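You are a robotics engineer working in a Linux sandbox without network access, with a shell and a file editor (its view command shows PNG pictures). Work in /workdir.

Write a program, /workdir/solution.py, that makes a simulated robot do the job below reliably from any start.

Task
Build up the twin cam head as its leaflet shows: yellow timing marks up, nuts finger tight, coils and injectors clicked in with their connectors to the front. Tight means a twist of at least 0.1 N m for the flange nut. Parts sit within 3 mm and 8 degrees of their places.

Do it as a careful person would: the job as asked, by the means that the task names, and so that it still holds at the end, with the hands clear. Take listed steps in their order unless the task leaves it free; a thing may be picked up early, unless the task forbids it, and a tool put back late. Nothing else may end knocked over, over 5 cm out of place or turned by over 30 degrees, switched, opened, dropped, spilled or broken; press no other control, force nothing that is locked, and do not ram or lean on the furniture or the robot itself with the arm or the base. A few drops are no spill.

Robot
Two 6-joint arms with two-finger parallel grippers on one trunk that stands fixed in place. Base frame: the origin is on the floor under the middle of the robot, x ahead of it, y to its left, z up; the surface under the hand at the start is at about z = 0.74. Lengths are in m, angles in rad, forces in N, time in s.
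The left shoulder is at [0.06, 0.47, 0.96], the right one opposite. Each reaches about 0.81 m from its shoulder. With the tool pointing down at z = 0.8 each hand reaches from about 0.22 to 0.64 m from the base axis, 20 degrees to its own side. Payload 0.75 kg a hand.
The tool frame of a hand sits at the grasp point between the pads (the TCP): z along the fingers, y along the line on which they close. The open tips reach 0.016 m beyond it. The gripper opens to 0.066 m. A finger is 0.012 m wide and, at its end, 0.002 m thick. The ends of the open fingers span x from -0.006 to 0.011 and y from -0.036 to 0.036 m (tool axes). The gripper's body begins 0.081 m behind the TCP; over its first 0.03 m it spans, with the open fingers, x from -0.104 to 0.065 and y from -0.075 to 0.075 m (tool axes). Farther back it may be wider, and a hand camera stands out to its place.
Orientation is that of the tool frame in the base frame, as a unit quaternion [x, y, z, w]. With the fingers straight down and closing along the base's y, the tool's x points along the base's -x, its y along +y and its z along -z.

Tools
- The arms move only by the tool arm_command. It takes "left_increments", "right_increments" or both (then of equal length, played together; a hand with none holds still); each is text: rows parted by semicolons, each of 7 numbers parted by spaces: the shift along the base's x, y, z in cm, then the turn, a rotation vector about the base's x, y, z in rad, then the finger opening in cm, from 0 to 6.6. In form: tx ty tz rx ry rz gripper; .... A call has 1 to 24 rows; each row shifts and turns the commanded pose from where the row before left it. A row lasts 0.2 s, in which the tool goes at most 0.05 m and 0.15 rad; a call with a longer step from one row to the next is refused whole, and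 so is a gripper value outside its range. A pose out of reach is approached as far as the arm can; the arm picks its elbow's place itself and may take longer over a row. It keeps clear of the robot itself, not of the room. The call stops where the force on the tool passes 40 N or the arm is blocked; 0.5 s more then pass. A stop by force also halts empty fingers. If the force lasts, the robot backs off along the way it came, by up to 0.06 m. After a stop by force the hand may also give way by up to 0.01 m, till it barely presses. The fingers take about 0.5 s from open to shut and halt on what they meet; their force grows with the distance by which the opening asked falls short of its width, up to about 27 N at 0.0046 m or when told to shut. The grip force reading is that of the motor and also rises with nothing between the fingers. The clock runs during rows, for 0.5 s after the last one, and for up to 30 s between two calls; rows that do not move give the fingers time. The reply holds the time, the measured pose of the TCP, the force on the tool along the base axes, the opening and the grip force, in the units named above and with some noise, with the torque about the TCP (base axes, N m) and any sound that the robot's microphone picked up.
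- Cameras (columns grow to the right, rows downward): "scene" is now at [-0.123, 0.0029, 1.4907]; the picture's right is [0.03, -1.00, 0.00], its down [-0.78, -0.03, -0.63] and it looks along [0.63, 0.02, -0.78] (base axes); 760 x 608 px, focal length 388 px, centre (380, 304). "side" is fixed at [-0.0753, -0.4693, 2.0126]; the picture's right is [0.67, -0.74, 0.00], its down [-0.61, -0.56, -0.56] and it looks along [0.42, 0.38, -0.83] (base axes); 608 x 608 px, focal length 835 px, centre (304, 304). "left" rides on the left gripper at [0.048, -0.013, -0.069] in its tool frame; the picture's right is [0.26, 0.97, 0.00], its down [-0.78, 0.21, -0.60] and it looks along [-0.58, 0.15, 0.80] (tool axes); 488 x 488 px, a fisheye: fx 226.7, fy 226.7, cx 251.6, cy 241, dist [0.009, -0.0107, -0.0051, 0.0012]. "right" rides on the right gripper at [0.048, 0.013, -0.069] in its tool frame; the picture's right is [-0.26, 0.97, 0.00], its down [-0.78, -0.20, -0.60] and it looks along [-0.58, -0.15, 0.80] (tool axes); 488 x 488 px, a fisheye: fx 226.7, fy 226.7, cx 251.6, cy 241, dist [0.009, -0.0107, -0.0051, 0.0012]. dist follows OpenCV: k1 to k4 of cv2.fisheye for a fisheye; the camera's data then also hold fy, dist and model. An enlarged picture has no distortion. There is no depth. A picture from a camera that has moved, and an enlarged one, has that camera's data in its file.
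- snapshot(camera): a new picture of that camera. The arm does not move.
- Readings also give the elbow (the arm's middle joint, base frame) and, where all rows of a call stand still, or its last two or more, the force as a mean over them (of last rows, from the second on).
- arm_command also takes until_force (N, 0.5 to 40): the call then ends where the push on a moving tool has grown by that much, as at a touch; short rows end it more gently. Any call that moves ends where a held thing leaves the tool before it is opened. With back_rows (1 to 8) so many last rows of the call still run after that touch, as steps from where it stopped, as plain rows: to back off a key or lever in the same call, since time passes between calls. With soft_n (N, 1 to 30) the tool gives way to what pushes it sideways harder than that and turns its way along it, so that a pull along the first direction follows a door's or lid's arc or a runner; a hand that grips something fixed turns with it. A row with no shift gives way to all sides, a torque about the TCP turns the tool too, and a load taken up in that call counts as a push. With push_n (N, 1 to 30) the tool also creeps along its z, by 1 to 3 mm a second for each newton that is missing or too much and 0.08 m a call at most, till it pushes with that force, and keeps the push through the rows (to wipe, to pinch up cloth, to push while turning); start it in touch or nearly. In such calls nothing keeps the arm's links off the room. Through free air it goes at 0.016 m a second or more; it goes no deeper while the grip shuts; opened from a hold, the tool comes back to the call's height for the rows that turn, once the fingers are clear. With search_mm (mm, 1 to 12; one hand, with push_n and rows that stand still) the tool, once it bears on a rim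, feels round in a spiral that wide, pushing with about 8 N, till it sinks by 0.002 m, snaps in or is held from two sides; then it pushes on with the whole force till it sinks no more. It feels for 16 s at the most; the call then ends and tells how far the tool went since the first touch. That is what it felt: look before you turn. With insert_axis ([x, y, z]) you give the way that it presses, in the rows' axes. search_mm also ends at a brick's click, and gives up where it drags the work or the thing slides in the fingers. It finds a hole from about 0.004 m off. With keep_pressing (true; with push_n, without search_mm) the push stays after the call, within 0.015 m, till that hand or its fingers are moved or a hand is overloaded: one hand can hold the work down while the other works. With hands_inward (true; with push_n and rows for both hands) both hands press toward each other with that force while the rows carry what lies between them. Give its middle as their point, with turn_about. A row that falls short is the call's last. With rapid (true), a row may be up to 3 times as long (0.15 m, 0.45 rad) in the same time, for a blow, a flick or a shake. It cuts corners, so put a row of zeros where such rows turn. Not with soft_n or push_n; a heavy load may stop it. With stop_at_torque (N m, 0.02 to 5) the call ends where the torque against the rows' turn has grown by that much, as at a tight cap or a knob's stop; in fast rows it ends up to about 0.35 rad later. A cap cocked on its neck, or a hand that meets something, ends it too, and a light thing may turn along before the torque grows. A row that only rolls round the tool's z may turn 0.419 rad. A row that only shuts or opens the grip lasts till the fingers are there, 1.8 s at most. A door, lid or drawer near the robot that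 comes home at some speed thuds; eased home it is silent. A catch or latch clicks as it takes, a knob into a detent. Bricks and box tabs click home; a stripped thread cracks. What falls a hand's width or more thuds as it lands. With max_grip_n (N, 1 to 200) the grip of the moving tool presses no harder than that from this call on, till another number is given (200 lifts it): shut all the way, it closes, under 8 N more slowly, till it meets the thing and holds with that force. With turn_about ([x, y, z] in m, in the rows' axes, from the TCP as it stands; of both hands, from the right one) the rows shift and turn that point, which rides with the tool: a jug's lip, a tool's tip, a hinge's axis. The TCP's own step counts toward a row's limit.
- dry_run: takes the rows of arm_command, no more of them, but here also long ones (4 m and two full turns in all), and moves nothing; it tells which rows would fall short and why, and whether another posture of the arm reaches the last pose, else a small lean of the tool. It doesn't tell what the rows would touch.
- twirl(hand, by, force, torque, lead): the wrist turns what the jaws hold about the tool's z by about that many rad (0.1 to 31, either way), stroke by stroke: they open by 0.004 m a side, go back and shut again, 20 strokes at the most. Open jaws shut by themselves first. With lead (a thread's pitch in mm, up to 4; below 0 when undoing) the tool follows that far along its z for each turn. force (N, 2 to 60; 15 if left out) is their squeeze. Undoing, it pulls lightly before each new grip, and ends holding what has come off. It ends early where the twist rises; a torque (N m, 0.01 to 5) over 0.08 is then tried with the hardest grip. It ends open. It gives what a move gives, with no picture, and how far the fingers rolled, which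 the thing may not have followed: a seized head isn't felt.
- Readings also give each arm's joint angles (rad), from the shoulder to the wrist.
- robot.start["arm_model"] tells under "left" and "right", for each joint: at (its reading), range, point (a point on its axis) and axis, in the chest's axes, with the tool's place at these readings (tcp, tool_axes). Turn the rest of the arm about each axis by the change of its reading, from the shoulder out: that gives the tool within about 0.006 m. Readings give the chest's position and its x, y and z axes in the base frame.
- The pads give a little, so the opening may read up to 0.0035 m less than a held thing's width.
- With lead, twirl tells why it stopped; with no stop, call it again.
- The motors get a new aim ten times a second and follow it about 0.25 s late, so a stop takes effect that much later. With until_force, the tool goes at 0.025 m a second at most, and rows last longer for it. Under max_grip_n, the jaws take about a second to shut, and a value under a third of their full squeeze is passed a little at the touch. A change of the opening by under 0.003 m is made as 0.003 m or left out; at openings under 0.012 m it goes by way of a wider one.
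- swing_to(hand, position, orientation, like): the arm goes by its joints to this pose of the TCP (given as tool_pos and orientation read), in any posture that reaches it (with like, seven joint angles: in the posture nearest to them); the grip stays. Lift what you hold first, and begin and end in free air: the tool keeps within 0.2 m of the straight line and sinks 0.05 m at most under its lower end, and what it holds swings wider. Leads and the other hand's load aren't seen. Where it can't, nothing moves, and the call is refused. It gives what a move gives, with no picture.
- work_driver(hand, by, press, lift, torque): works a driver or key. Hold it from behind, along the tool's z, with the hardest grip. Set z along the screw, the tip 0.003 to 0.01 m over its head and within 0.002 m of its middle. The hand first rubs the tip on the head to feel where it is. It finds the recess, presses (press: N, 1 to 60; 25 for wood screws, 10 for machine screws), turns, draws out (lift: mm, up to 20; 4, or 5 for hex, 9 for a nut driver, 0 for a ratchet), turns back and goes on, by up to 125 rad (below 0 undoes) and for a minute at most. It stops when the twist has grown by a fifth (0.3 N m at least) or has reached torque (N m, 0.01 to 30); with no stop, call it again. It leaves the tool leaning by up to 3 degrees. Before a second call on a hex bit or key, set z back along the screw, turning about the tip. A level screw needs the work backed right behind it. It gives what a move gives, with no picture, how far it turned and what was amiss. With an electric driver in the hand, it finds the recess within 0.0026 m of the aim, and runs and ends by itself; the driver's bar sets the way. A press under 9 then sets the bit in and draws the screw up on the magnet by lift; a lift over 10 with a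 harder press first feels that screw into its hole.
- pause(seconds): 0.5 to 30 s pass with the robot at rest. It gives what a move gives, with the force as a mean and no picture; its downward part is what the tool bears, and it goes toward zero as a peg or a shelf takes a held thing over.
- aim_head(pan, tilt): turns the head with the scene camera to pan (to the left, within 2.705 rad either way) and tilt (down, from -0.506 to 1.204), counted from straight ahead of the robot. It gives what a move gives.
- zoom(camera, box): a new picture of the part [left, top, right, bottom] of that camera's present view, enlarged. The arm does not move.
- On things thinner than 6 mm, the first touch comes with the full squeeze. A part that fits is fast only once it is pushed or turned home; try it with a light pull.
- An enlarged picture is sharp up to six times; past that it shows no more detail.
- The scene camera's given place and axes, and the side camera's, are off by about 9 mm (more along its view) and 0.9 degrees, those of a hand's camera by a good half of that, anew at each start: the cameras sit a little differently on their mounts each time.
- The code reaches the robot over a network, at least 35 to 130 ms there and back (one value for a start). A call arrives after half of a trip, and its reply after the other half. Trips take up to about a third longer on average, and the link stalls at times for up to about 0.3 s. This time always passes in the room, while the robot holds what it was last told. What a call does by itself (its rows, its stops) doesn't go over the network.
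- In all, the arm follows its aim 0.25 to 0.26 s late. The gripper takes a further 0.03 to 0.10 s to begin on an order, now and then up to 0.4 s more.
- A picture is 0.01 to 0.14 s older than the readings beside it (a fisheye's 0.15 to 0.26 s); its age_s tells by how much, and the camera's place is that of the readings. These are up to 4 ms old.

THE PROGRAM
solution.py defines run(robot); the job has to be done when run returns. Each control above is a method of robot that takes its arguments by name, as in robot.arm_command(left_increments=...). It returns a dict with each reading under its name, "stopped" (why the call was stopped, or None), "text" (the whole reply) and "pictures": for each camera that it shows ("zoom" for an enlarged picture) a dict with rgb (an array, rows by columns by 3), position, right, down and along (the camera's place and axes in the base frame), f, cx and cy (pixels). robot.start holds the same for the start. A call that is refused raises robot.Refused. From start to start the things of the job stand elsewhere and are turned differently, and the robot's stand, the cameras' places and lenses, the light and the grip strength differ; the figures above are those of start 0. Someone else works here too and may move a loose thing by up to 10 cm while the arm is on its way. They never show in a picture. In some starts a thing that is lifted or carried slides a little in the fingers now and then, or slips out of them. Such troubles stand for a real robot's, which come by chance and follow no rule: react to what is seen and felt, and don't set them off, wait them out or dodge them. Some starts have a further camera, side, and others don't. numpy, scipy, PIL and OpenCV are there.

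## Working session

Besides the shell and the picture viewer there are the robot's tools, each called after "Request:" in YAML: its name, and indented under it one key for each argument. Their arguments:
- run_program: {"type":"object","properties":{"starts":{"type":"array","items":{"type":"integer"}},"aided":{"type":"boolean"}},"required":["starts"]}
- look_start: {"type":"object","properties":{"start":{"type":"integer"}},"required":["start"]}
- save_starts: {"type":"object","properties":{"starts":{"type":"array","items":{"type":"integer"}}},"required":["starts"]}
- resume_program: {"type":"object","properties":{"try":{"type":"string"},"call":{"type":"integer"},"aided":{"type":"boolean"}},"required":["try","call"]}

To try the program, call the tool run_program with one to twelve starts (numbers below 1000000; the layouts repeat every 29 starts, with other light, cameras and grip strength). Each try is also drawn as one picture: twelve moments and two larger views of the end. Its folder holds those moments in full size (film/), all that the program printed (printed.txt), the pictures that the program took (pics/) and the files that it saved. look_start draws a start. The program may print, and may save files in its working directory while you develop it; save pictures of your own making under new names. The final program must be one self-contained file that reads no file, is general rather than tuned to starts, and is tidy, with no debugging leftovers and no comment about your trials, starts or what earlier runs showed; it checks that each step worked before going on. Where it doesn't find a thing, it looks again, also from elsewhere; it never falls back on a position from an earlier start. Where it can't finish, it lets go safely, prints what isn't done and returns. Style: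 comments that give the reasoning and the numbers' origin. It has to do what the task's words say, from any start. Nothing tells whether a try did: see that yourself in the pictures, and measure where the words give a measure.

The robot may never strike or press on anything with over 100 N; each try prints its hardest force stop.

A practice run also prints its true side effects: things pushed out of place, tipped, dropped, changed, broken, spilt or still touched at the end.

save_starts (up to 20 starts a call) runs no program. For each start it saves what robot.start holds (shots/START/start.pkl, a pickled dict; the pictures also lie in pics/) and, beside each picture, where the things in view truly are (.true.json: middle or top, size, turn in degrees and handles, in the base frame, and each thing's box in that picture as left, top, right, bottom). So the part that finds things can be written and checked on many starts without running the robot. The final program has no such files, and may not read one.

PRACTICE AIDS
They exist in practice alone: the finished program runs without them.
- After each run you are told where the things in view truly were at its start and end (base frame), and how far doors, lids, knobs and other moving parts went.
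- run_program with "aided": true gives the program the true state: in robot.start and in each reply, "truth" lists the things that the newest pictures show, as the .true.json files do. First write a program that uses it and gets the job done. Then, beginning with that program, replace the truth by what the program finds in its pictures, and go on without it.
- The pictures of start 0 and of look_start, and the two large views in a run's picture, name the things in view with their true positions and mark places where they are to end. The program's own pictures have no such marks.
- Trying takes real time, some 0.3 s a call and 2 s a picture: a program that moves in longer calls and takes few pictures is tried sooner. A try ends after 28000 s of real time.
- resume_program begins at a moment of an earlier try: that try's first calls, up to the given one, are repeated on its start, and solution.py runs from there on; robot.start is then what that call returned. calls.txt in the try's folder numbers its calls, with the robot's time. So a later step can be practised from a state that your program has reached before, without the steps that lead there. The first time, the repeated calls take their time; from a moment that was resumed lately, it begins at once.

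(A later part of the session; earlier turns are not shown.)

View /workdir/runs/067_start121/film.png

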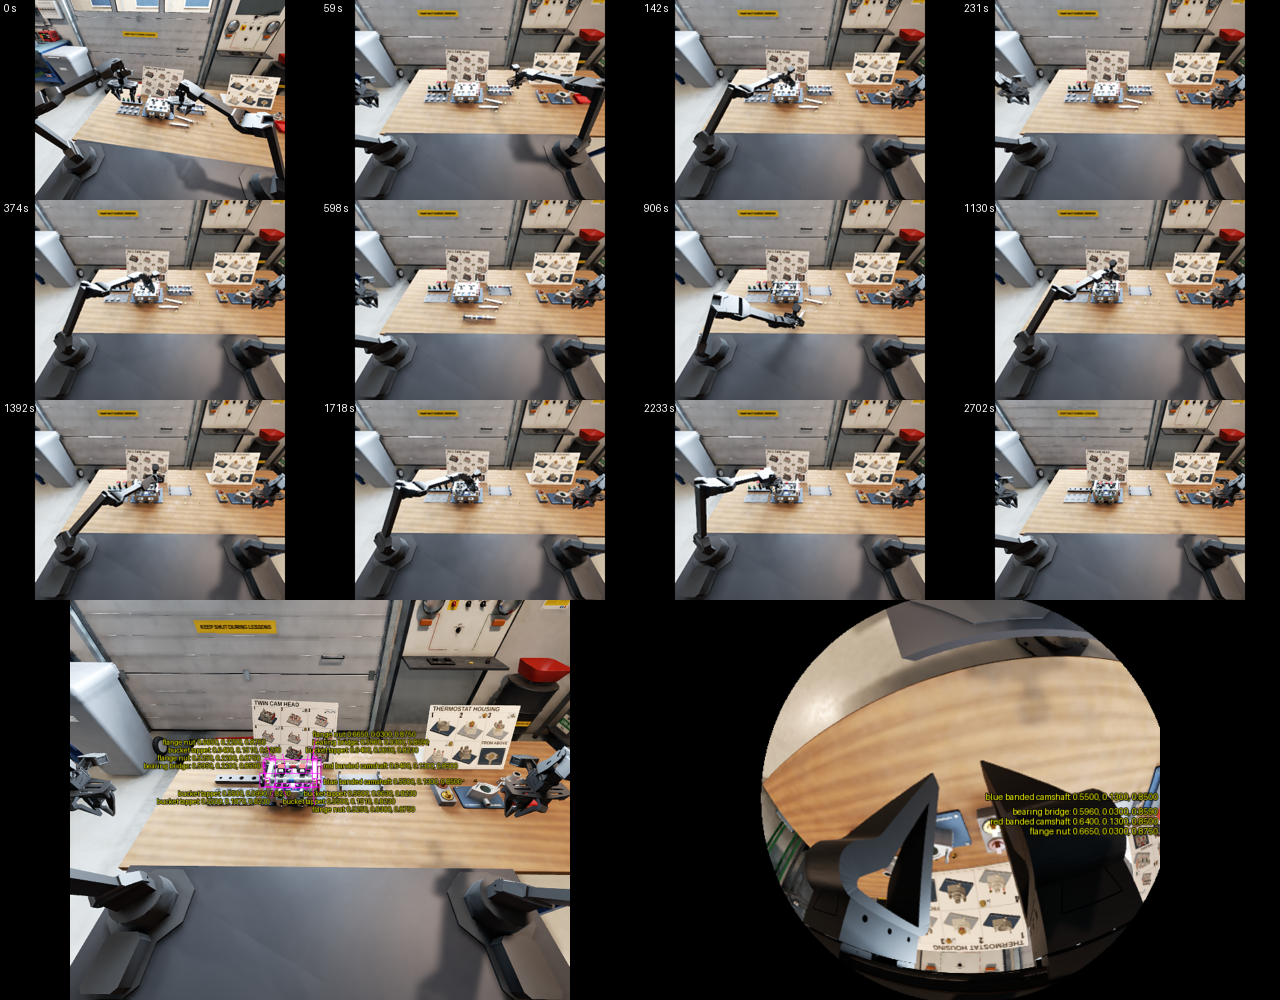

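```bash
cd /workdir && sed -n 575,604p runs/067_start120/log.txt | cut -c1-190; echo ------; sed -n 575,604p runs/067_start121/log.txt | cut -c1-190; echo -----; sed -n 1150,1170p runs/067_start121/log.txt | cut -c1-190; echo -----; sed -n 700,722p runs/067_start122/log.txt | cut -c1-190
```

```text
  stroke 45 w 12.2 h 1.1 t 1272.5 back [ 0.29 -0.12  0.04]
  stroke 45 w 12.2 h 0.8 t 1279.2 back [-0.62  0.55 -0.59]
  stroke 45 w 12.2 h 0.6 t 1285.3 back [1.  0.3 0.9]
  stroke 45 w 12.2 h 0.4 t 1291.7 back [ 0.45 -0.44  0.35]
  stroke 45 w 13.8 h 0.2 t 1298.0 back [-0.01  0.75  0.38]
   sighted left 0 0.67 found 250 surprise 1 [-0.01  0.14  0.27 -0.03  0.1  -0.07] 
   guess 0 0.65
   guess 1 0.55
   guess 2 0.66
  [v065]  look nut marks 0.67 part 0.66 0.64 [ 0.05 -0.14 -0.37 -0.01  0.05 20.05] hand [-0.06  0.03  0.11 -0.05 -0.1   0.05]
   height 0.00 seen -0.16 yaw -39 0 
  stroke 31 w 12.8 h 0.0 t 1305.8 back [-0.26 -2.25 -0.17]
   sighted left 0 0.62 found 225 surprise 1 [-0.11  0.09  0.05  0.11  0.16  0.04] 
   guess 0 0.64
   guess 1 0.55
   guess 2 0.63
  [v066]  look nut marks 0.67 part 0.64 0.66 [ 0.18 -0.13 -0.11 -0.04  0.09  4.62] hand [-0.14 -0.07  0.11 -0.12  0.03 -0.18]
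   height 0.00 seen -0.11 yaw -40 1 
TROUBLE the fingers do not get to the nut 
===== fit_nut [ 70. -95. 135.] attempt 1 t 1317.7 call 738
 strokes (np.float64(0.6331884655444354), 56) 45.0
   sighted left 0 0.71 found 278 surprise 2 [-0.05  0.06  0.   -0.27 -0.01  0.16] 
   guess 0 0.78
  [v067]  look nut marks 0.63 part 0.79 0.74 [ 0.02 -0.06  0.67  0.02 -0.02  0.7 ] hand [ 0.19  0.08  0.07 -0.16  0.21 -0.02]
  stroke 45 w 13.8 h 0.3 t 1330.5 back [-0.28 -0.84 -0.71]
   sighted left 0 0.65 found 225 surprise 1 [ 0.11 -0.27 -0.08 -0.04 -0.19 -0.01] 
   guess 0 0.67
   guess 1 0.65
   guess 2 0.67
  [v068]  look nut marks 0.67 part 0.66 0.67 [ 0.17 -0.05 -0.45 -0.01  0.04 18.32] hand [-0.1  -0.02  0.07 -0.14  0.03 -0.14]
------
  lifted [-0.09 -1.17 24.68  0.79  0.77  0.45] [ 3.4 -3.4 -6.6] t 1124.1 call 679
   sighted left 0 0.73 found 189 surprise 2 [-0.09 -0.25 -0.13  0.19  0.1   0.08] 
   guess 0 0.69
   guess 1 0.52
  [v066]  look nut marks 0.75 part 0.71 0.69 [-0.23  0.02  0.09 -0.2  -0.33 -0.09] hand [-0.12 -0.07  0.06  0.01 -0.07 -0.07]
  go miss [ 2.02  1.61  2.23 -0.22 -0.43  0.51]
  go miss [-0.69 -0.97  1.36 -0.13 -0.07  0.12]
   poised [-0.84 -0.15  3.72]
   down [ 1.43 -0.68  2.17] 1.3
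   down [ 1.29 -0.69 -0.9 ] 2.7
   down [ 1.08 -0.57 -0.91] 1.2
   press [ 1.43 -0.71 -1.34] 7.3
  ENTER True [ 1.23 -0.57 -1.34 -0.13 -0.34 -0.28] call 699
   sighted left 0 0.78 found 186 surprise 4 [ 0.1   0.4   0.36 -0.01  0.26 -0.31] 
   guess 0 0.67
   guess 1 0.72
  [v067]  look nut marks 0.72 part 0.65 0.66 [-0.06  0.1  -0.27 -0.11  0.04 -0.07] hand [-0.03 -0.02  0.03  0.01  0.02 -0.04]
  ON? [ 1.07 -0.24 -0.23  1.44  2.32 -0.06]
   STOPPED stopped in row 8 (left hand): the force on the tool passed its limit at 40 N (the readings are from after the stop); the commanded pose is now the measured one [-22.7  12.7   5.7]
TROUBLE the fingers missed the nut 
===== fit_nut [ 70. -95. 135.] attempt 1 t 1162.0 call 706
 strokes (np.float64(0.5920777256694982), 54) 45.0
   sighted left 0 0.78 found 174 surprise 5 [ 0.77  0.24 -0.45 -0.13 -0.15  0.1 ] 
   guess 0 0.56
   guess 1 0.81
  [v068]  look nut marks 0.75 part 0.82 0.77 [  0.08   0.18   0.31  -0.     0.01 -30.33] hand [-0.04  0.11  0.14  0.01 -0.06  0.05]
  stroke 45 w 12.2 h 7.3 t 1178.9 back [-0.23  0.89 -2.82]
  stroke 45 w 12.2 h 7.1 t 1187.2 back [ 1.73 -0.49  0.97]
  stroke 45 w 14.8 h 6.9 t 1196.7 back [ 0.41 -1.15  0.44]
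   sighted left 0 0.72 found 215 surprise 4 [-0.46 -0.2   0.45  0.04  0.32 -0.16] 
-----
   press 13 [-0.67  0.12 -0.61 -0.24  0.15  0.4 ] [-0.6  3.9 14.3] 
   press 17 [-0.72  0.22 -0.78 -0.41 -0.    0.23] [ 18.4 -16.   22.6] 
   press 20 [-0.63  0.23 -0.83 -0.49 -0.08  0.1 ] [ 20.4 -18.6  25. ] 
   sighted left 0 0.61 found 602 surprise 2 [-0.44  0.1   0.46 -0.02  0.05 -0.09] 
   guess 0 0.79
  [v143]  look coil marks 0.71 part 0.82 0.74 [-0.63  0.03  1.56  0.09  0.69  2.42] hand [ 0.03 -0.03 -0.17 -0.07  0.04 -0.11]
  SEATED? coil [-0.63  0.03  1.56  0.09  0.69  2.42]
   press 5 [-0.82  0.42 -1.04  0.12  0.31  0.02] [ 1.3 -1.5 10.4] 
   press 10 [-0.97  0.66 -1.29  0.    0.55  0.12] [ 9.2 -8.1 13.6] 
   press 15 [-0.88  0.72 -1.45 -0.07  0.6   0.11] [-1.   0.2 18.3] 
   press 19 [-0.87  0.77 -1.52 -0.06  0.69  0.17] [10.5 -7.6 22.6] 
   STOPPED stopped in row 4 (left hand): the force on the tool passed its limit at 40 N (the readings are from after the stop); the commanded pose is now the measured one [-5.4  3.6  0.9]
   press 22 [-1.59  1.06 -0.57  0.08  0.54  0.07] [-5.4  3.6  0.9] 
   press 25 [-0.88  1.12 -2.89  0.4   1.32  0.42] [-2.2  3.9 29.2] snap
   sighted left 0 0.64 found 536 surprise 3 [ 0.31 -0.04 -0.62 -0.1  -0.08 -0.02] 
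   guess 0 0.87
  [v144]  look coil marks 0.72 part 0.88 0.80 [-0.69 -0.04  0.55 -0.2   0.36  1.67] hand [ 0.15 -0.14 -0.07  0.02  0.08 -0.05]
  SEATED? coil [-0.69 -0.04  0.55 -0.19  0.36  1.67]
== checkpoint s18 call 1438
===== click_in [  0.  44. 151.] attempt 0 t 2607.4 call 1438
   seam [836.  258.4] [ 76.  258.4] 1033.0 1033.0 [760 608]
-----
   sighted left 0 0.69 found 286 surprise 2 [-0.28 -0.19  0.48  0.2   0.04  0.02] 
   guess 0 0.47
   guess 1 0.52
  [v087]  look nut marks 0.66 part 0.48 0.56 [-0.04  0.47  0.41 -0.23 -0.12 -0.49] hand [-0.1  -0.06  0.04 -0.03 -0.16 -0.03]
  go miss [ 1.52  0.4   1.25 -0.16 -0.26 -0.26]
   poised [-0.02 -0.06  2.89]
   down [ 0.29 -0.11 -2.27] 2.1
  ENTER True [ 0.06 -0.01 -2.27 -0.21 -0.42 -0.16] call 882
   sighted left 0 0.66 found 274 surprise 1 [-0.32  0.18 -0.07  0.03  0.12  0.01] 
   guess 0 0.43
   guess 1 0.79
  [v088]  look nut marks 0.63 part 0.77 0.72 [-2.54 -0.38  1.57  0.11  0.68  0.52] hand [ 0.1  -0.09 -0.16 -0.01  0.11 -0.05]
  ON? [-1.8   0.49  1.46  0.05  0.27  0.33]
TROUBLE the nut is not on its stud 
===== fit_nut [ 70.  95. 136.] attempt 1 t 1650.8 call 887
 strokes (np.float64(0.9414999999999999), 42) 105.0
 grasp nut left merit inf tool [ 0.67  0.   -0.74] [4.47 0.   7.18]
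   sighted left 0 0.68 found 275 surprise 1 [ 0.36  0.07 -0.15 -0.08 -0.06 -0.07] 
   guess 0 0.83
  [v089]  look nut marks 0.64 part 0.84 0.74 [-0.19 -0.08  0.1  -0.13 -0.07  0.06] hand [-0.07 -0.05  0.03 -0.02 -0.12 -0.03]
  go miss [ 0.5   1.38 -0.1  -0.01 -0.13  0.24]
   poised [ 0.43 -0.21  1.97]
   down [ 0.96 -0.14 -2.  ] 3.9
```

```bash
cd /workdir && cat src/e_arm.py src/g_plan.py
```

```text
class Calibration:
    """Where the hand truly is at given joint readings.  Nearly all of the error lies in the six
    joints' zeros, the arm's foot and the gripper's seat; these are learnt from the hand's pictures.

    The hand's frame lies midway between the middles of the fingertips, with the tool's axes."""

    DOUBTS = np.r_[np.array([2, 1.5, 2, 4, 3, 3]) * DEG, 13, 13, 5, np.array([0.4, 0.4, 1.2]) * DEG,
                   5, 5, 5, np.full(3, 1.2 * DEG)]
    REST = as_covariance([0.4] * 3 + [0.2 * DEG] * 3)      # what these 18 numbers leave unexplained
    TIPS = shift(5.5, 0, 15.5)

    def __init__(self, kinematics):
        self.kinematics = kinematics
        self.errors, self.covariance = np.zeros(18), np.diag(self.DOUBTS ** 2)
        self.sightings = []

    def parts(self):
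        middle = pose((550, 0, 850))        # turning the foot about the work keeps its errors apart
        return middle @ from_six(self.errors[6:12]) @ inv(middle), self.TIPS @ from_six(self.errors[12:])

    def predict(self, q):
        """The hand's pose, and how it changes (in its own axes) with each of the errors."""
        foot, seat = self.parts()
        tool, points, axes = self.kinematics.chain(q + self.errors[:6])
        T = foot @ tool @ seat
        points = apply(foot, np.vstack([points, [(550, 0, 850)] * 3]))
        axes = np.vstack([axes @ foot[:3, :3].T, np.eye(3)])
        R = T[:3, :3]
        turns = np.hstack([np.cross(axes, T[:3, 3] - points) @ R, axes @ R])
        return T, np.vstack([turns[:6], np.hstack([R, np.zeros((3, 3))]), turns[6:], np.eye(6)]).T

    def joints_for(self, hand, near):
        foot, seat = self.parts()
        q = self.kinematics.inverse(inv(foot) @ hand @ inv(seat), near + self.errors[:6])
        return None if q is None else q - self.errors[:6]

    def doubt(self, q):
        slopes = self.predict(q)[1]
        return slopes @ self.covariance @ slopes.T + self.REST

    def learn(self, q, hand, covariance):
        if len(self.sightings) >= 60:       # the most alike one goes, so that many postures keep their say
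            del self.sightings[np.argmin([np.linalg.norm(s[0] - q) for s in self.sightings])]
        self.sightings.append((q, hand, np.linalg.inv(covariance + self.REST)))
        for k in range(4 if len(self.sightings) < 8 else 1):
            normal, pull = np.diag(self.DOUBTS ** -2.0), -self.errors / self.DOUBTS ** 2
            for q, hand, weight in self.sightings:
                T, slopes = self.predict(q)
                miss = to_six(inv(T) @ hand)
                if k or len(self.sightings) >= 8:       # a picture that was misread loses its say
                    weight = weight / (1 + miss @ weight @ miss / 20)
                normal += slopes.T @ weight @ slopes
                pull += slopes.T @ weight @ miss
            self.covariance = np.linalg.inv(normal)
            self.errors = self.errors + self.covariance @ pull


class Trouble(Exception):
    """A step did not work out."""


class Drive:
    """The command of an arm's joints, and where it leaves them.

    Each joint is a spring with dry friction: it rests until its command has crossed a band whose
    middle is offset by the arm's weight.  The numbers come from a few hundred small test moves."""

    STIFFNESS = np.array([43, 265, 227, 37, 37, 10.4]) * 1000.0     # N mm per rad
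    # The sag per mm of lever of the elbow, the wrist and the tool; the friction grows with it.
    SAG = np.array([[0, 13.7, 0, 0, 0, 0], [0, 24, 24.7, 0, 0, 0], [0, 12.3, 12.7, 0, 17, 0]]) * 1e-6
    BAND, GROWTH = np.array([4.6, 1.4, 4.7, 1.7, 1.4, 5]) / 1000, np.array([0, 0.565, 0.33, 0, 0.4, 0])
    # Every shift lands a little off.  So does every turn, and that error stays till the next turn.
    SHIFT_SCATTER, TURN_SCATTER = 0.35, 0.003

    def __init__(self, kinematics, q):
        self.kinematics, self.load = kinematics, 0.0
        self.stray, self.scale = np.zeros(3), np.ones(6)
        self.covariance = np.diag(np.r_[np.zeros(9), 0.2, 0.05, 0.1, 0.2, 0.2, 0.1] ** 2)      # command, stray, scale
        self.lose(q)

    def slack(self, q):
        """The middle and the half width of each joint's band."""
        T, points, axes = self.kinematics.chain(q)
        levers = [np.sum(axes * np.cross(p - points, -Z), 1) for p in (points[2], points[4], T[:3, 3])]
        sag = -np.sum(self.SAG * levers, 0) - self.load * levers[2] / self.STIFFNESS
        return sag, (self.BAND + self.GROWTH * np.abs(sag)) * self.scale

    def strain(self, q):
        """The torque of the arm's weight and its load on the shoulder, in N m."""
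        return -self.slack(q)[0][1] * self.STIFFNESS[1] / 1000

    def to_joints(self, q):
        return np.linalg.inv(self.kinematics.jacobian(q)[1])

    def lead(self, q):
        """How far each joint's command lies from the middle of its band."""
        return self.command + self.to_joints(q)[:, 3:] @ self.stray - q - self.slack(q)[0]

    def forget(self, part, covariance):
        self.covariance[part], self.covariance[:, part] = 0, 0
        self.covariance[part, part] = covariance

    def lose(self, q):
        """The robot has changed the command by itself."""
        sag, band = self.slack(q)
        self.command = q + sag
        self.forget(slice(6), np.diag((2 * band + 0.005) ** 2))

    def carry(self, load, q):
        before = self.slack(q)[0]
        self.load = load
        self.covariance[:6, :6] += np.diag((0.3 * (self.slack(q)[0] - before)) ** 2)

    def sent(self, command, turned):
        self.covariance += np.diag(np.r_[0.0002 ** 2 + (0.003 * (command - self.command)) ** 2, np.zeros(3), np.full(6, 0.004 ** 2)])
        self.command = command
        if turned:
            self.stray = np.zeros(3)
            self.forget(slice(6, 9), np.eye(3) * self.TURN_SCATTER ** 2)

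    def learn(self, q, ways):
        """In free air every joint rests within its band, and one that has just crept along a known
        way (1 or -1) rests at its edge."""
        band, to_joints, lead = self.slack(q)[1], self.to_joints(q), self.lead(q)
        ways = np.where((ways == 0) & (np.abs(lead) > band), np.sign(lead), ways)
        used = np.flatnonzero(ways)
        slopes = np.c_[np.eye(6), to_joints[:, 3:], -np.diag(ways * band / self.scale)][used]
        noise = self.SHIFT_SCATTER ** 2 * to_joints[used, :3] @ to_joints[used, :3].T + 0.001 ** 2 * np.eye(len(used))
        miss, weight = (ways * band - lead)[used], np.linalg.inv(slopes @ self.covariance @ slopes.T + noise)
        note(surprise=(miss @ weight @ miss, len(used)))
        if miss @ weight @ miss > 40:       # either something bears on the arm or the command is off; the next move will tell
            self.covariance[used, used] += miss ** 2
            return
        gain = self.covariance @ slopes.T @ weight
        change = gain @ miss
        self.covariance -= gain @ slopes @ self.covariance
        self.command, self.stray = self.command + change[:6], self.stray + change[6:9]
        self.scale = np.clip(self.scale + change[9:], 0.6, 1.5)


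class Arm:
    """One arm with its gripper and camera."""

    def __init__(self, robot, side):
        self.robot, self.side, start = robot, side, robot.start
        chest = pose(np.array(start["chest position"]) * 1000, squared(np.array(start["chest axes"]).T))
        self.kinematics = Kinematics(start["arm_model"][side], chest)
        self.calibration = Calibration(self.kinematics)
        self.hand = Body("hand", np.eye(4))
        self.fingers = [Body("finger", np.eye(4), finger_shape(s), self.hand) for s in (-1, 1)]
        self.rest, self.rest_at = np.zeros(6), np.zeros(3)
        self.heard = ""         # the sounds since this was last cleared
        self.read(start)
        self.drive = Drive(self.kinematics, self.q)
        seen = start["pictures"][side]
        self.camera = Body("camera", inv(self.hand.T) @ camera_pose(seen), parent=self.hand)
        self.opening = min(self.width, 66.0)
        self.held = None
        self.random = np.random.default_rng(0)

    # -- where it is

    def read(self, reply):
        side = self.side
        self.reply = reply
        self.heard += str(reply.get("heard") or "")
        self.width = reply[side + "_gripper_width"] * 1000
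        self.force = np.array(reply[side + "_force"], float)
        for s, finger in zip((-1, 1), self.fingers):
            finger.T = shift(0, s * self.width / 2, 0)
        # The joint readings come in steps of 0.1 degree; the tool's position is ten times finer.
        q = np.array(reply[side + "_joint angles"])[JOINTS]
        tool = pose(np.array(reply[side + "_tool_pos"]) * 1000, Rotation.from_quat(reply[side + "_orientation"]).as_matrix())
        T, J = self.kinematics.jacobian(q)
        weighted = J.T * np.repeat([(0.0006 / 0.08) ** 2, 1], 3)
        self.q = q + np.linalg.solve(weighted @ J + np.eye(6), weighted @ difference(tool, T))
        T = self.calibration.predict(self.q)[0]
        self.hand.T = T @ from_six(self.rest_near(T))

    def rest_near(self, T):
        """What the last picture showed beyond the calibration holds only near where it was taken."""
        return self.rest * np.exp(-(np.linalg.norm(T[:3, 3] - self.rest_at) / 120) ** 2)

    def seen(self, covariance):
        """A picture has just put the hand where it truly is."""
        if covariance is not None:
            self.calibration.learn(self.q, self.hand.T.copy(), covariance)
        self.rest = to_six(inv(self.calibration.predict(self.q)[0]) @ self.hand.T)
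        self.rest_at = self.hand.T[:3, 3].copy()

    def joints_for(self, hand, near=None):
        return self.calibration.joints_for(hand @ inv(from_six(self.rest_near(hand))), self.q if near is None else near)

    # -- moving

    def play(self, steps, command, hold=2, opening=None, **options):
        """Send these steps of the commanded pose, which end at that command of the joints.  Given
        an opening, the fingers go there first."""
        rows = [np.r_[s[:3] / 10, s[3:]] for s in steps] + [np.zeros(6)] * hold
        if opening is not None:
            self.opening, rows = opening, [np.zeros(6)] + rows
        short = False
        for first in range(0, len(rows), 24):
            text = ";".join(" ".join(f"{v:.5f}" for v in (*row, self.opening / 10)) for row in rows[first:first + 24])
            self.read(self.robot.arm_command(**{self.side + "_increments": text}, **options))
            if self.held and self.width < min(self.held.widths) - 4.5:
                self.lost()
            if self.reply["stopped"]:
                log('   STOPPED', self.reply["stopped"], self.force)
                self.drive.lose(self.q)
                return False
            short |= "out of reach" in self.reply["text"]
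        self.drive.sent(command, np.abs(rows)[:, 3:].sum() > 0.01)
        if short:
            log('   SHORT')
            self.drive.lose(self.q)
        return True

    def lost(self):
        part, self.held = self.held, None
        part.attach(None)
        log('   LOST', part.name, six(to_six(part.T)), self.reply["stopped"], self.reply.get("heard"), 't', self.reply['t'])
        if not part.placed:         # it lies about where it came from, or else below
            near = np.linalg.norm((part.T - part.home)[:2, 3]) < 60
            part.T, part.fallen = part.home if near else part.on_bench(part.T, part.centre[:2]), True
        self.drive.carry(0.0, self.q)
        self.drive.lose(self.q)
        raise Trouble(f"the {part.name} slipped out of the fingers")

    def steps_through(self, commands, longest=49):
        poses = [self.kinematics.forward(c) for c in commands]
        steps = []
        for before, after in zip(poses, poses[1:]):
            step = difference(after, before)
            n = int(max(np.linalg.norm(step[:3]) / longest, np.linalg.norm(step[3:]) / 0.148)) + 1
            steps += [step / n] * n
        return steps

    def spared(self, poses):
        """Under a camshaft the shoulder stalls when it has to rise against more than 10.4 N m.  Beyond
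        9.8 N m it is kept from rising, and the elbow and wrist do the lifting by rolling the shaft."""
        def rolled(angle):
            return T @ self.held.T @ turn(angle * Y) @ inv(self.held.T)

        def shoulder(angle):
            found = self.joints_for(rolled(angle), q)
            return np.inf if found is None else found[1]

        q, roll, result = self.q, 0.0, []
        for k, T in enumerate(poses + poses[-1:] * 30):
            spare = 9.8 - self.drive.strain(q)
            if k >= len(poses) and (roll == 0 or spare < 0):
                break
            highest = q[1] - (0.008 + 0.016 * spare) * (spare > 0)
            low, roll = max(0.0, roll - 0.06), roll + 0.3
            if shoulder(low) >= highest:
                roll = low
            while roll - low > 1e-5:
                middle = (low + roll) / 2
                low, roll = (low, middle) if shoulder(middle) >= highest else (middle, roll)
            result.append(rolled(roll))
            q = self.joints_for(result[-1], q)
            if q is None:
                break
        return result

    def follow(self, poses, free=True, push=np.zeros(6), longest=49, **options):
        """Take the hand through these poses, one a row, with a steady push (N and N mm) if asked.
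        Each joint's slack is taken up as it sets off or turns back."""
        drive, path = self.drive, [self.q]
        commands, lead = [drive.command], drive.lead(self.q)
        poses = self.spared(poses) if drive.load > 3 else poses
        for T in poses:
            q = self.joints_for(T, path[-1])
            if q is None and T is not poses[-1]:        # as when it sets off from the very end of its reach
                continue
            if q is None or np.abs(q - path[-1]).max() > 0.9 or q[4] < min(0, self.q[4] - 0.1):     # the wrist must not fold over
                raise Trouble(f"the {self.side} arm does not reach {T[:3, 3].round()}")
            sag, band = drive.slack(q)
            lead = np.clip(np.clip(lead, -band, band) + band * (q - path[-1]) / 0.001, -band, band)
            commands.append(q + sag + lead + self.kinematics.jacobian(q)[1].T @ push / drive.STIFFNESS)
            path.append(q)
        done = self.play(self.steps_through(commands, longest), commands[-1], **options)
        if free and not done:
            raise Trouble(f"the {self.side} arm was stopped on its way")
        if free:                # a fast joint overshoots its edge
            gentle = np.abs(np.diff(path, axis=0)).max() < 0.03
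            drive.learn(self.q, np.sign(lead) * (gentle & (np.sign(lead) * (self.q - path[0]) > 0.003) & (np.abs(lead) >= band)))
        return done

    def go(self, *goals, pace=30.0, **options):
        """Straight from goal to goal at so many mm a row, easing in and out.  Under a load a jerk
        shows as a force, and the stop that follows would let the arm sag, so it goes slower then."""
        poses, before, pace = [], self.hand.T, min(pace, 13 if self.drive.load else pace)
        for goal in goals:
            way = difference(goal, before)
            rows = max(np.linalg.norm(way[:3]) / pace, np.linalg.norm(way[3:]) / min(0.11, pace / 150))
            n = int(np.ceil(rows + 1.5)) if rows > 0.3 else 1
            pacing = np.minimum(np.minimum(np.arange(n, 0, -1) / 3, np.arange(1, n + 1) / 2), 1)
            poses += [moved(before, way * s) for s in np.cumsum(pacing) / pacing.sum()]
            before = goal
        return self.follow(poses, longest=49 if self.drive.load > 3 else min(49, 1.6 * pace), **options)

    def orbit(self, start, point, angle, drop=0.0, **options):
        """Swing the hand from that pose round the vertical through a point."""
        n = int(abs(angle) / 0.125) + 2
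        pacing = np.minimum(np.minimum(np.arange(n, 0, -1), np.arange(1, n + 1)) / 2, 1)
        return self.follow([shift(z=-drop * s) @ about(point, angle * s) @ start for s in np.cumsum(pacing) / pacing.sum()], **options)

    def slide(self, points, by, upright=0.5, pace=6.0, free=True, **options):
        """Shift these points of the hand by rows that don't turn, as they land the most precisely.
        Each row is the one of many that is expected to miss least, given the scatter and the slack;
        a miss in height counts `upright` times as much as one across."""
        drive, points = self.drive, np.reshape(points, (-1, 3))
        by = np.broadcast_to(by, points.shape)
        n = max(1, int(np.ceil(np.linalg.norm(by.mean(0)) / pace)))
        q, before, command, lead, steps = self.q, self.q, drive.command, drive.lead(self.q), []
        start = apply(self.calibration.predict(q)[0], points)
        band, to_joints = drive.slack(q)[1], drive.to_joints(q)
        errors = self.random.multivariate_normal(np.zeros(9), drive.covariance[:9, :9], 24, check_valid="ignore")
        errors[:, :6] /= np.maximum(errors[:, :6].std(0) / 0.002, 1)     # in great doubt it would stay put, and never learn
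        scatter = errors[:, :6] + np.c_[self.random.normal(0, drive.SHIFT_SCATTER, (24, 3)), errors[:, 6:]] @ to_joints.T
        scatter = np.vstack([scatter, -scatter])[:, None]
        weights = np.tile((1, 1, upright), len(points)) / np.sqrt(len(points))
        for k in range(1, n + 1):
            T, slopes = self.calibration.predict(q)
            wanted = start + by * k / n - apply(T, points)
            effect = np.vstack([T[:3, :3] @ (slopes[:3, :6] + np.cross(slopes[3:, :6].T, p).T) for p in points])
            to_joints, step = drive.to_joints(command)[:, :3], wanted.mean(0)
            for spread in (16, 8, 3, 1.2, 0.5):
                tries = np.vstack([step, step + self.random.normal(0, spread, (200, 3))])
                total = lead + scatter + tries @ to_joints.T
                misses = ((total - np.clip(total, -band, band)) @ effect.T - wanted.ravel()) * weights
                step = tries[np.argmin(np.sum(misses ** 2, 2).mean(0) + 0.001 * np.sum((tries - wanted.mean(0)) ** 2, 1))]
            total = lead + to_joints @ step
            lead = np.clip(total, -band, band)
            q = q + total - lead
            command = self.kinematics.inverse(shift(*step) @ self.kinematics.forward(command), command)
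            if command is None:
                raise Trouble(f"the {self.side} arm is at the end of its reach")
            steps.append(np.r_[step, 0, 0, 0])
        asked = command - drive.command
        done = self.play(steps, command, **options)
        note(slide=(by.mean(0), (apply(self.calibration.predict(q)[0], points) - start).mean(0), (apply(self.calibration.predict(self.q)[0], points) - start).mean(0), free))
        if done and free:       # the reading of a joint at rest wavers by 0.002 rad, and gives a little to its spring
            drive.learn(self.q, np.sign(asked) * (np.sign(asked) * (self.q - before - 0.08 * asked) > 0.002))
        return done

    def sink(self, points, goals, within, above=0.0, back=Z, tries=10):
        """Bring these points of the hand down to a little above their goals and that near across.
        The way is corrected while going down, since joints that keep their way are the most exact."""
        owed, before, rise = 0.0, np.inf, 0.0
        for k in range(tries):
            misses = np.reshape(goals - apply(self.hand.T, points), (-1, 3))
            across = misses - np.outer(misses @ back, back)
            height = -np.max(misses @ back) - above
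            off = np.linalg.norm(across.mean(0)) > within * (1 + (k / tries) ** 2)
            if not off and -1.0 < height < 1.3:
                return True
            owed, before = (owed - rise) * (height > before + rise / 5 and rise < 0), height
            rise = -max(height * 0.6, min(height, 2.5)) if height > 0.5 else 0.5 - height + 2.5 * (off and k < tries - 2)
            if owed > 9 or not self.slide(points, across + rise * back):      # more than friction can swallow: it is blocked
                break
        return False

    def press(self, point, down, round=0.0, over=None):
        """Push down at a point of the hand with so many N, and sideways in a circle with so many.  Given
        a pose, the hand is drawn back over it.  A plain shift would skid outwards, as the wrist gives way
        more than the shoulder; and of what the shoulder and elbow are asked, four fifths arrive."""
        q = self.q if over is None else self.joints_for(shift(z=self.hand.T[2, 3] - over[2, 3]) @ over)
        q = self.q if q is None else q
        drive, (T, J) = self.drive, self.kinematics.jacobian(q)
        (sag, band), lever = drive.slack(q), apply(self.hand.T, point) - self.hand.T[:3, 3] + T[:3, :3] @ Calibration.TIPS[:3, 3]
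        angles = np.arange(9) * np.pi / 4 if round else []
        commands = [drive.command]
        for force in [(0, 0, -down / 2), *[(round * np.cos(a), round * np.sin(a), -down) for a in angles], (0, 0, -down)]:
            spring = J.T @ np.r_[force, np.cross(lever, force)] / drive.STIFFNESS / (1, 0.8, 0.8, 1, 1, 1)
            commands.append(q + sag + spring + np.clip(5 * spring, -band, band))
        return self.play(self.steps_through(commands), commands[-1])

    def snap_in(self, point, forces):
        """Push down harder and harder till a snap is heard, then ease off."""
        start = self.hand.T
        for force in forces:
            if "snap" not in self.heard:
                self.press(point, force, over=start)
                log('   press', force, six(difference(self.hand.T, start)), self.force, self.heard)
        self.press(point, 1, over=start)

    def bear(self, load):
        """Stand still with the joints' springs carrying so many N at the fingers, and no more."""
        self.drive.carry(load, self.q)
        commands = [self.drive.command, self.q + self.drive.slack(self.q)[0]]
        return self.play(self.steps_through(commands), commands[-1])

    def grip(self, opening, **options):
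        return self.play([], self.drive.command, opening=opening, **options)

    # -- looking

    def snapshot(self):
        """The picture is a quarter of a second old, so the arm must have come to rest first."""
        self.read(self.robot.pause(seconds=0.5))
        return View(self.robot.snapshot(camera=self.side)["pictures"][self.side], self.camera)

    def zoom(self, view, middle, span):
        return zoom(self.robot, self.side, view, middle, span)


def camera_pose(picture):
    axes = np.array([picture["right"], picture["down"], picture["along"]]).T
    return pose(np.array(picture["position"]) * 1000, squared(axes))


def zoom(robot, name, view, middle, span):
    """An enlarged picture, so many pixels of the view wide, round that pixel."""
    half = np.array([1, view.size[1] / view.size[0]]) * span / 2
    middle = np.clip(middle, half, view.size - half)
    box = [float(v) for v in np.r_[middle - half, middle + half]]
    return View(robot.zoom(camera=name, box=box)["pictures"]["zoom"], view.camera)


# ---------------------------------------------------------------- room for the hand

BENCH = 740.0
NEAREST, FARTHEST = 200.0, 740.0    # the hands reach the bench between these x


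def box_points(xs, ys, zs, step=12):
    lines = [np.linspace(a, b, int(abs(b - a) / step) + 2) for a, b in (xs, ys, zs)]
    points = np.array(list(itertools.product(*lines)))
    return points[np.any((points == points.min(0)) | (points == points.max(0)), 1)]


def hand_points(arm, opening):
    """Points on the hand's skin: the fingers, their rail, the fisheye, the bracket opposite and the wrist."""
    points = []
    for side, back in itertools.product((-1, 1), (0, 4, 8, 13, 19, 26, 34, 43, 52, 65, 80)):
        front, rear = 5.2 + 0.193 * back, -5.2 - 0.339 * back
        for x, y in itertools.product(np.linspace(front, rear, 4), (0.094 * back, 0.8 + 0.488 * back)):
            points.append((x, side * (opening / 2 + y), -back))
    lens = arm.camera.T[1, 3]
    return np.vstack([points, box_points((-40, 22), (-75, 75), (-130, -88)), box_points((-112, -40), (-30, 30), (-150, -98)),
                      box_points((30, 54), (lens - 14, lens + 14), (-96, -78)), box_points((22, 60), (lens - 20, lens + 20), (-125, -96)),
                      box_points((-36, 24), (-30, 30), (-240, -130))])


def skin(body):
    """Points on a body's edges, round faces and corners, in its parent's frame."""
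    rows = body.shape.rows
    round_rows = rows[rows[:, 7] > 0]
    rings = [polygon(r[:3], r[7], 6, r[3:6]) for r in round_rows]
    return apply(body.T, np.vstack([rows[rows[:, 7] == 0, :3], *rings, *body.shape.corners]))


def gaps(points, bodies, most=30.0, bench=True):
    """The distance from each of these points to the bodies and the bench."""
    least = np.minimum(most, points[:, 2] - BENCH) if bench else np.full(len(points), float(most))
    for body in bodies:
        local = apply(inv(body.world), points)
        low, high = local.min(0), local.max(0)
        for normals, offsets, middle, radius in body.shape.solids:
            if np.linalg.norm(middle - np.clip(middle, low, high)) < radius + most:
                least = np.minimum(least, (normals @ local.T - offsets[:, None]).max(0))
    return least


def clearance(points, bodies, most=30.0, bench=True):
    return gaps(points, bodies, most, bench).min()


def posture(arm, hand):
    """The joints for this pose of the hand, with the elbow up and the wrist bent down."""
    away = hand[:3, 3] - arm.kinematics.shoulder
    waist = np.arctan2(away[1], away[0]) * arm.kinematics.axes[0][2]
    roll = wrap(np.arctan2(away[1], away[0]) - np.arctan2(-hand[0, 1], hand[1, 1])) * arm.kinematics.axes[0][2]
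    return arm.joints_for(hand, np.array([waist, 0.4, 1.4, 0, 0.9, roll]))


def ease(arm, hand):
    """How comfortably the arm reaches a pose: 1 well, 0 barely, less not at all.  A stretched elbow
    and a straight wrist both blow up the scatter of the commands, and the robot keeps the wrist
    (215 mm behind the fingertips) and the fingers' rail out of the 170 mm in front of its trunk."""
    q = posture(arm, hand)
    if q is None:
        return -1.0
    nearest = apply(hand, [(0, 0, -215), (0, -65, -115), (0, 65, -115)])[:, 0].min()
    return min((q[2] - 0.35) / 0.45, (q[4] - 0.15) / 0.35, (2.3 - abs(q[3])) / 0.5, (2.85 - abs(q[5])) / 0.4,
               (arm.kinematics.high[1] - 0.05 - q[1]) / 0.1, (nearest - 175) / 30, 1.0)


def within_reach(arm, hand):
    """This pose, tipped about the fingertips as little as makes it easy to reach."""
    away = hand[:3, 3] - arm.kinematics.shoulder
    axis = unit(np.cross(away, Z))
    poses = [moved(hand, np.r_[0, 0, 0, axis * angle * DEG]) for angle in (0, 3, -3, 6, -6, 10, -10, 15, -15, 21, -21, 28, -28)]
    return next((T for T in poses if ease(arm, T) > 0.2), hand)


def poses_along(*stops):
    """Poses on the straight ways from stop to stop, 15 mm or 0.1 rad apart at most."""
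    for a, b in zip(stops, stops[1:]):
        way = difference(b, a)
        for s in np.linspace(0, 1, int(np.linalg.norm(way[:3]) / 15 + np.linalg.norm(way[3:]) / 0.1) + 2):
            yield moved(a, way * s)


def travel(arm, goal, obstacles):
    """Up, across and down to the goal, no higher than clears the obstacles.  Where the wrist would
    come straight or run into its stop on the straight way across, the joints turn evenly instead."""
    def clear(*stops):
        return all(clearance(apply(T, points), obstacles) > 12 for T in poses_along(*stops))

    points = hand_points(arm, max(arm.width, arm.opening))
    if arm.held:
        points = np.vstack([points, skin(arm.held)])
    start, obstacles = arm.hand.T, [b for b in obstacles if b is not arm.held]
    for height in np.arange(min(start[2, 3], goal[2, 3]), 1100, 15):
        stops = [within_reach(arm, shift(z=height - T[2, 3]) @ T) if T[2, 3] < height else T for T in (start, goal)]
        if clear(*stops):
            eases, ends = [ease(arm, T) for T in poses_along(*stops)], [posture(arm, T) for T in stops]
            if min(eases) < min(0.35, eases[0], eases[-1]) - 0.05 and all(q is not None for q in ends):
                between = np.linspace(*ends, int(np.ptp(ends, axis=0).max() / 0.6) + 3)[1:-1]
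                stops[1:1] = [arm.calibration.predict(q)[0] for q in between]
            if len(stops) == 2 or clear(*stops):
                break
    arm.go(*[T for T in stops if T is not start and T is not goal], goal)
```

```bash
cd /workdir && cat fin.py && python3 fin.py tmp/final.py && awk 'length>130{print FILENAME": "FNR": "length": "$0}' tmp/final.py; sed -n 1,60p tmp/final.py
```

```text
"""Build the final solution.py from src/, without the development calls."""
import ast,glob,re,sys
s=''.join(open(f).read() for f in sorted(glob.glob('/workdir/src/*.py')))
s=''.join(l for l in s.splitlines(True) if '# DEV' not in l).replace('report(f"','print(f"')
def dev(n): return isinstance(n,ast.Expr) and isinstance(n.value,ast.Call) and getattr(n.value.func,'id','') in('log','note','show')
drop=set()
for n in ast.walk(ast.parse(s)):
    if dev(n) or (isinstance(n,ast.If) and not n.orelse and all(map(dev,n.body))): drop|=set(range(n.lineno,n.end_lineno+1))
s=''.join(l for k,l in enumerate(s.splitlines(True),1) if k not in drop)
for a,b in [("amiss, T = self.resting(arm, part, inv(part.T)","_, T = self.resting(arm, part, inv(part.T)"),("q = self.scene.level(","self.scene.level("),("                before = arm.hand.T\n                fit = sight","                fit = sight"),
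            ("obstacles, believed, hand = arm.fingers + self.others(), part.T, arm.hand.T","obstacles, believed = arm.fingers + self.others(), part.T"),
            ('        self.force = np.array(reply[side + "_force"], float)\n','')]:
    assert s.count(a)==1,a; s=s.replace(a,b)
open(sys.argv[1] if sys.argv[1:] else '/workdir/solution.py','w').write(s)
# checks
t=ast.parse(s); import builtins,collections
loads=collections.Counter(n.id for n in ast.walk(t) if isinstance(n,ast.Name) and isinstance(n.ctx,ast.Load))
attrs=collections.Counter(n.attr for n in ast.walk(t) if isinstance(n,ast.Attribute) and isinstance(n.ctx,ast.Load))
stores={n.id for n in ast.walk(t) if isinstance(n,ast.Name) and not isinstance(n.ctx,ast.Load)}|{n.name for n in ast.walk(t) if isinstance(n,(ast.FunctionDef,ast.ClassDef,ast.ExceptHandler))}|{n.arg for n in ast.walk(t) if isinstance(n,ast.arg)}|{(n.asname or n.name) for n in ast.walk(t) if isinstance(n,ast.alias)}
print('undefined',[k for k in loads if k not in stores and not hasattr(builtins,k)])
print('never read',[k for k in stores if k and not loads[k] and not attrs[k] and k not in('_','run','__init__')])
print('attr never read',{n.attr for n in ast.walk(t) if isinstance(n,ast.Attribute) and not attrs[n.attr]})
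for f in ast.walk(t):
    if isinstance(f,ast.FunctionDef):
        L={n.id for n in ast.walk(f) if isinstance(n,ast.Name) and isinstance(n.ctx,ast.Load)}
        S={n.id for n in ast.walk(f) if isinstance(n,ast.Name) and isinstance(n.ctx,ast.Store)}|{a.arg for a in f.args.args}
        if S-L-{'_','self'}: print(' unused in',f.name,S-L-{'_','self'})
print(len(s.splitlines()),'lines; longest',max(map(len,s.splitlines())),'over 130:',sum(len(l)>130 for l in s.splitlines()),'over 120:',sum(len(l)>120 for l in s.splitlines()))
undefined []
never read []
attr never read set()
 unused in agrees {'view'}
 unused in keel {'grasp'}
 unused in keel {'grasp'}
2495 lines; longest 138 over 130: 12 over 120: 51
tmp/final.py: 841: 133:         self.covariance += np.diag(np.r_[0.0002 ** 2 + (0.003 * (command - self.command)) ** 2, np.zeros(3), np.full(6, 0.004 ** 2)])
tmp/final.py: 1029: 135:         return self.follow([shift(z=-drop * s) @ about(point, angle * s) @ start for s in np.cumsum(pacing) / pacing.sum()], **options)
tmp/final.py: 1222: 138:                       box_points((30, 54), (lens - 14, lens + 14), (-96, -78)), box_points((22, 60), (lens - 20, lens + 20), (-125, -96)),
tmp/final.py: 1380: 136:                 and not hidden(middle[None], views[0].camera.T[:3, 3], others)[0] and clearance(points, others, 0, bench=False) > -2.5):
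tmp/final.py: 1416: 132:         return View({"rgb": np.hstack([left.rgb, right.rgb]), "f": left.f, "cx": left.centre[0], "cy": left.centre[1]}, self.camera)
tmp/final.py: 1477: 131:         if len(chosen) < count and all(np.abs(ends - e).max() > 5 + part.reach / 10 for e in chosen) and not part.collides(others):
tmp/final.py: 1671: 133:         return [turn(tilt * DEG * Y) @ shaft_grasp(0, lean, way) for tilt in range(0, 360, 6) for lean in (0, 15) for way in (-1, 1)]
tmp/final.py: 1818: 133:                 options.append((amiss, turn((yaw + off * DEG) * Z) @ turn(part.pitch * X) @ turn(sign * lean * DEG * Y) @ inv(keel)))
tmp/final.py: 1958: 137:         hands = [T for T in hands if self.merit(arm, T, 66, others, 0) > 0.25 and clearance(apply(T, hand_points(arm, 66)), others) > 15]
tmp/final.py: 1966: 134:             keep(arm.zoom(wide, wide.project(middle), span) if span < 235 else wide)        # a wider zoom shows less than the fisheye
tmp/final.py: 2064: 132:             if merit > enough and self.best_grasp(self.left, part, [part.T], grasps)[1] > (0.1 if moves or not part.fetch else 0.6):
tmp/final.py: 2150: 134:                 sights = [pose(part.top, aim(azimuth, tilt * DEG)) @ shift(z=-back) for back in (30, 50) for tilt in (35, 45, 25, 55)]
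import copy
import itertools
from collections import namedtuple
from functools import cached_property

import cv2
import numpy as np
from scipy.fft import fft2, ifft2
from scipy.linalg import block_diag
from scipy.ndimage import minimum_filter1d
from scipy.spatial.transform import Rotation

# Lengths are in mm and angles in rad throughout; the robot's metres and centimetres
# appear only where it is called.  A pose is a 4 x 4 matrix.
DEG = np.pi / 180
X, Y, Z = np.eye(3)


def unit(v):
    v = np.asarray(v, float)
    return v / np.maximum(np.linalg.norm(v, axis=-1, keepdims=True), 1e-12)


def rot(vector):
    return Rotation.from_rotvec(np.array(vector, float)).as_matrix()


def rotvec(matrix):
    return Rotation.from_matrix(matrix).as_rotvec()


def pose(position=(0, 0, 0), matrix=np.eye(3)):
    T = np.eye(4)
    T[:3, :3], T[:3, 3] = matrix, position
    return T


def shift(x=0.0, y=0.0, z=0.0):
    return pose((x, y, z))


def turn(vector):
    return pose(matrix=rot(vector))


def inv(T):
    return pose(-T[:3, :3].T @ T[:3, 3], T[:3, :3].T)


def apply(T, points):
    return np.asarray(points, float) @ T[:3, :3].T + T[:3, 3]


def from_six(v):
    return pose(v[:3], rot(v[3:]))


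def to_six(T):
    return np.r_[T[:3, 3], rotvec(T[:3, :3])]
```

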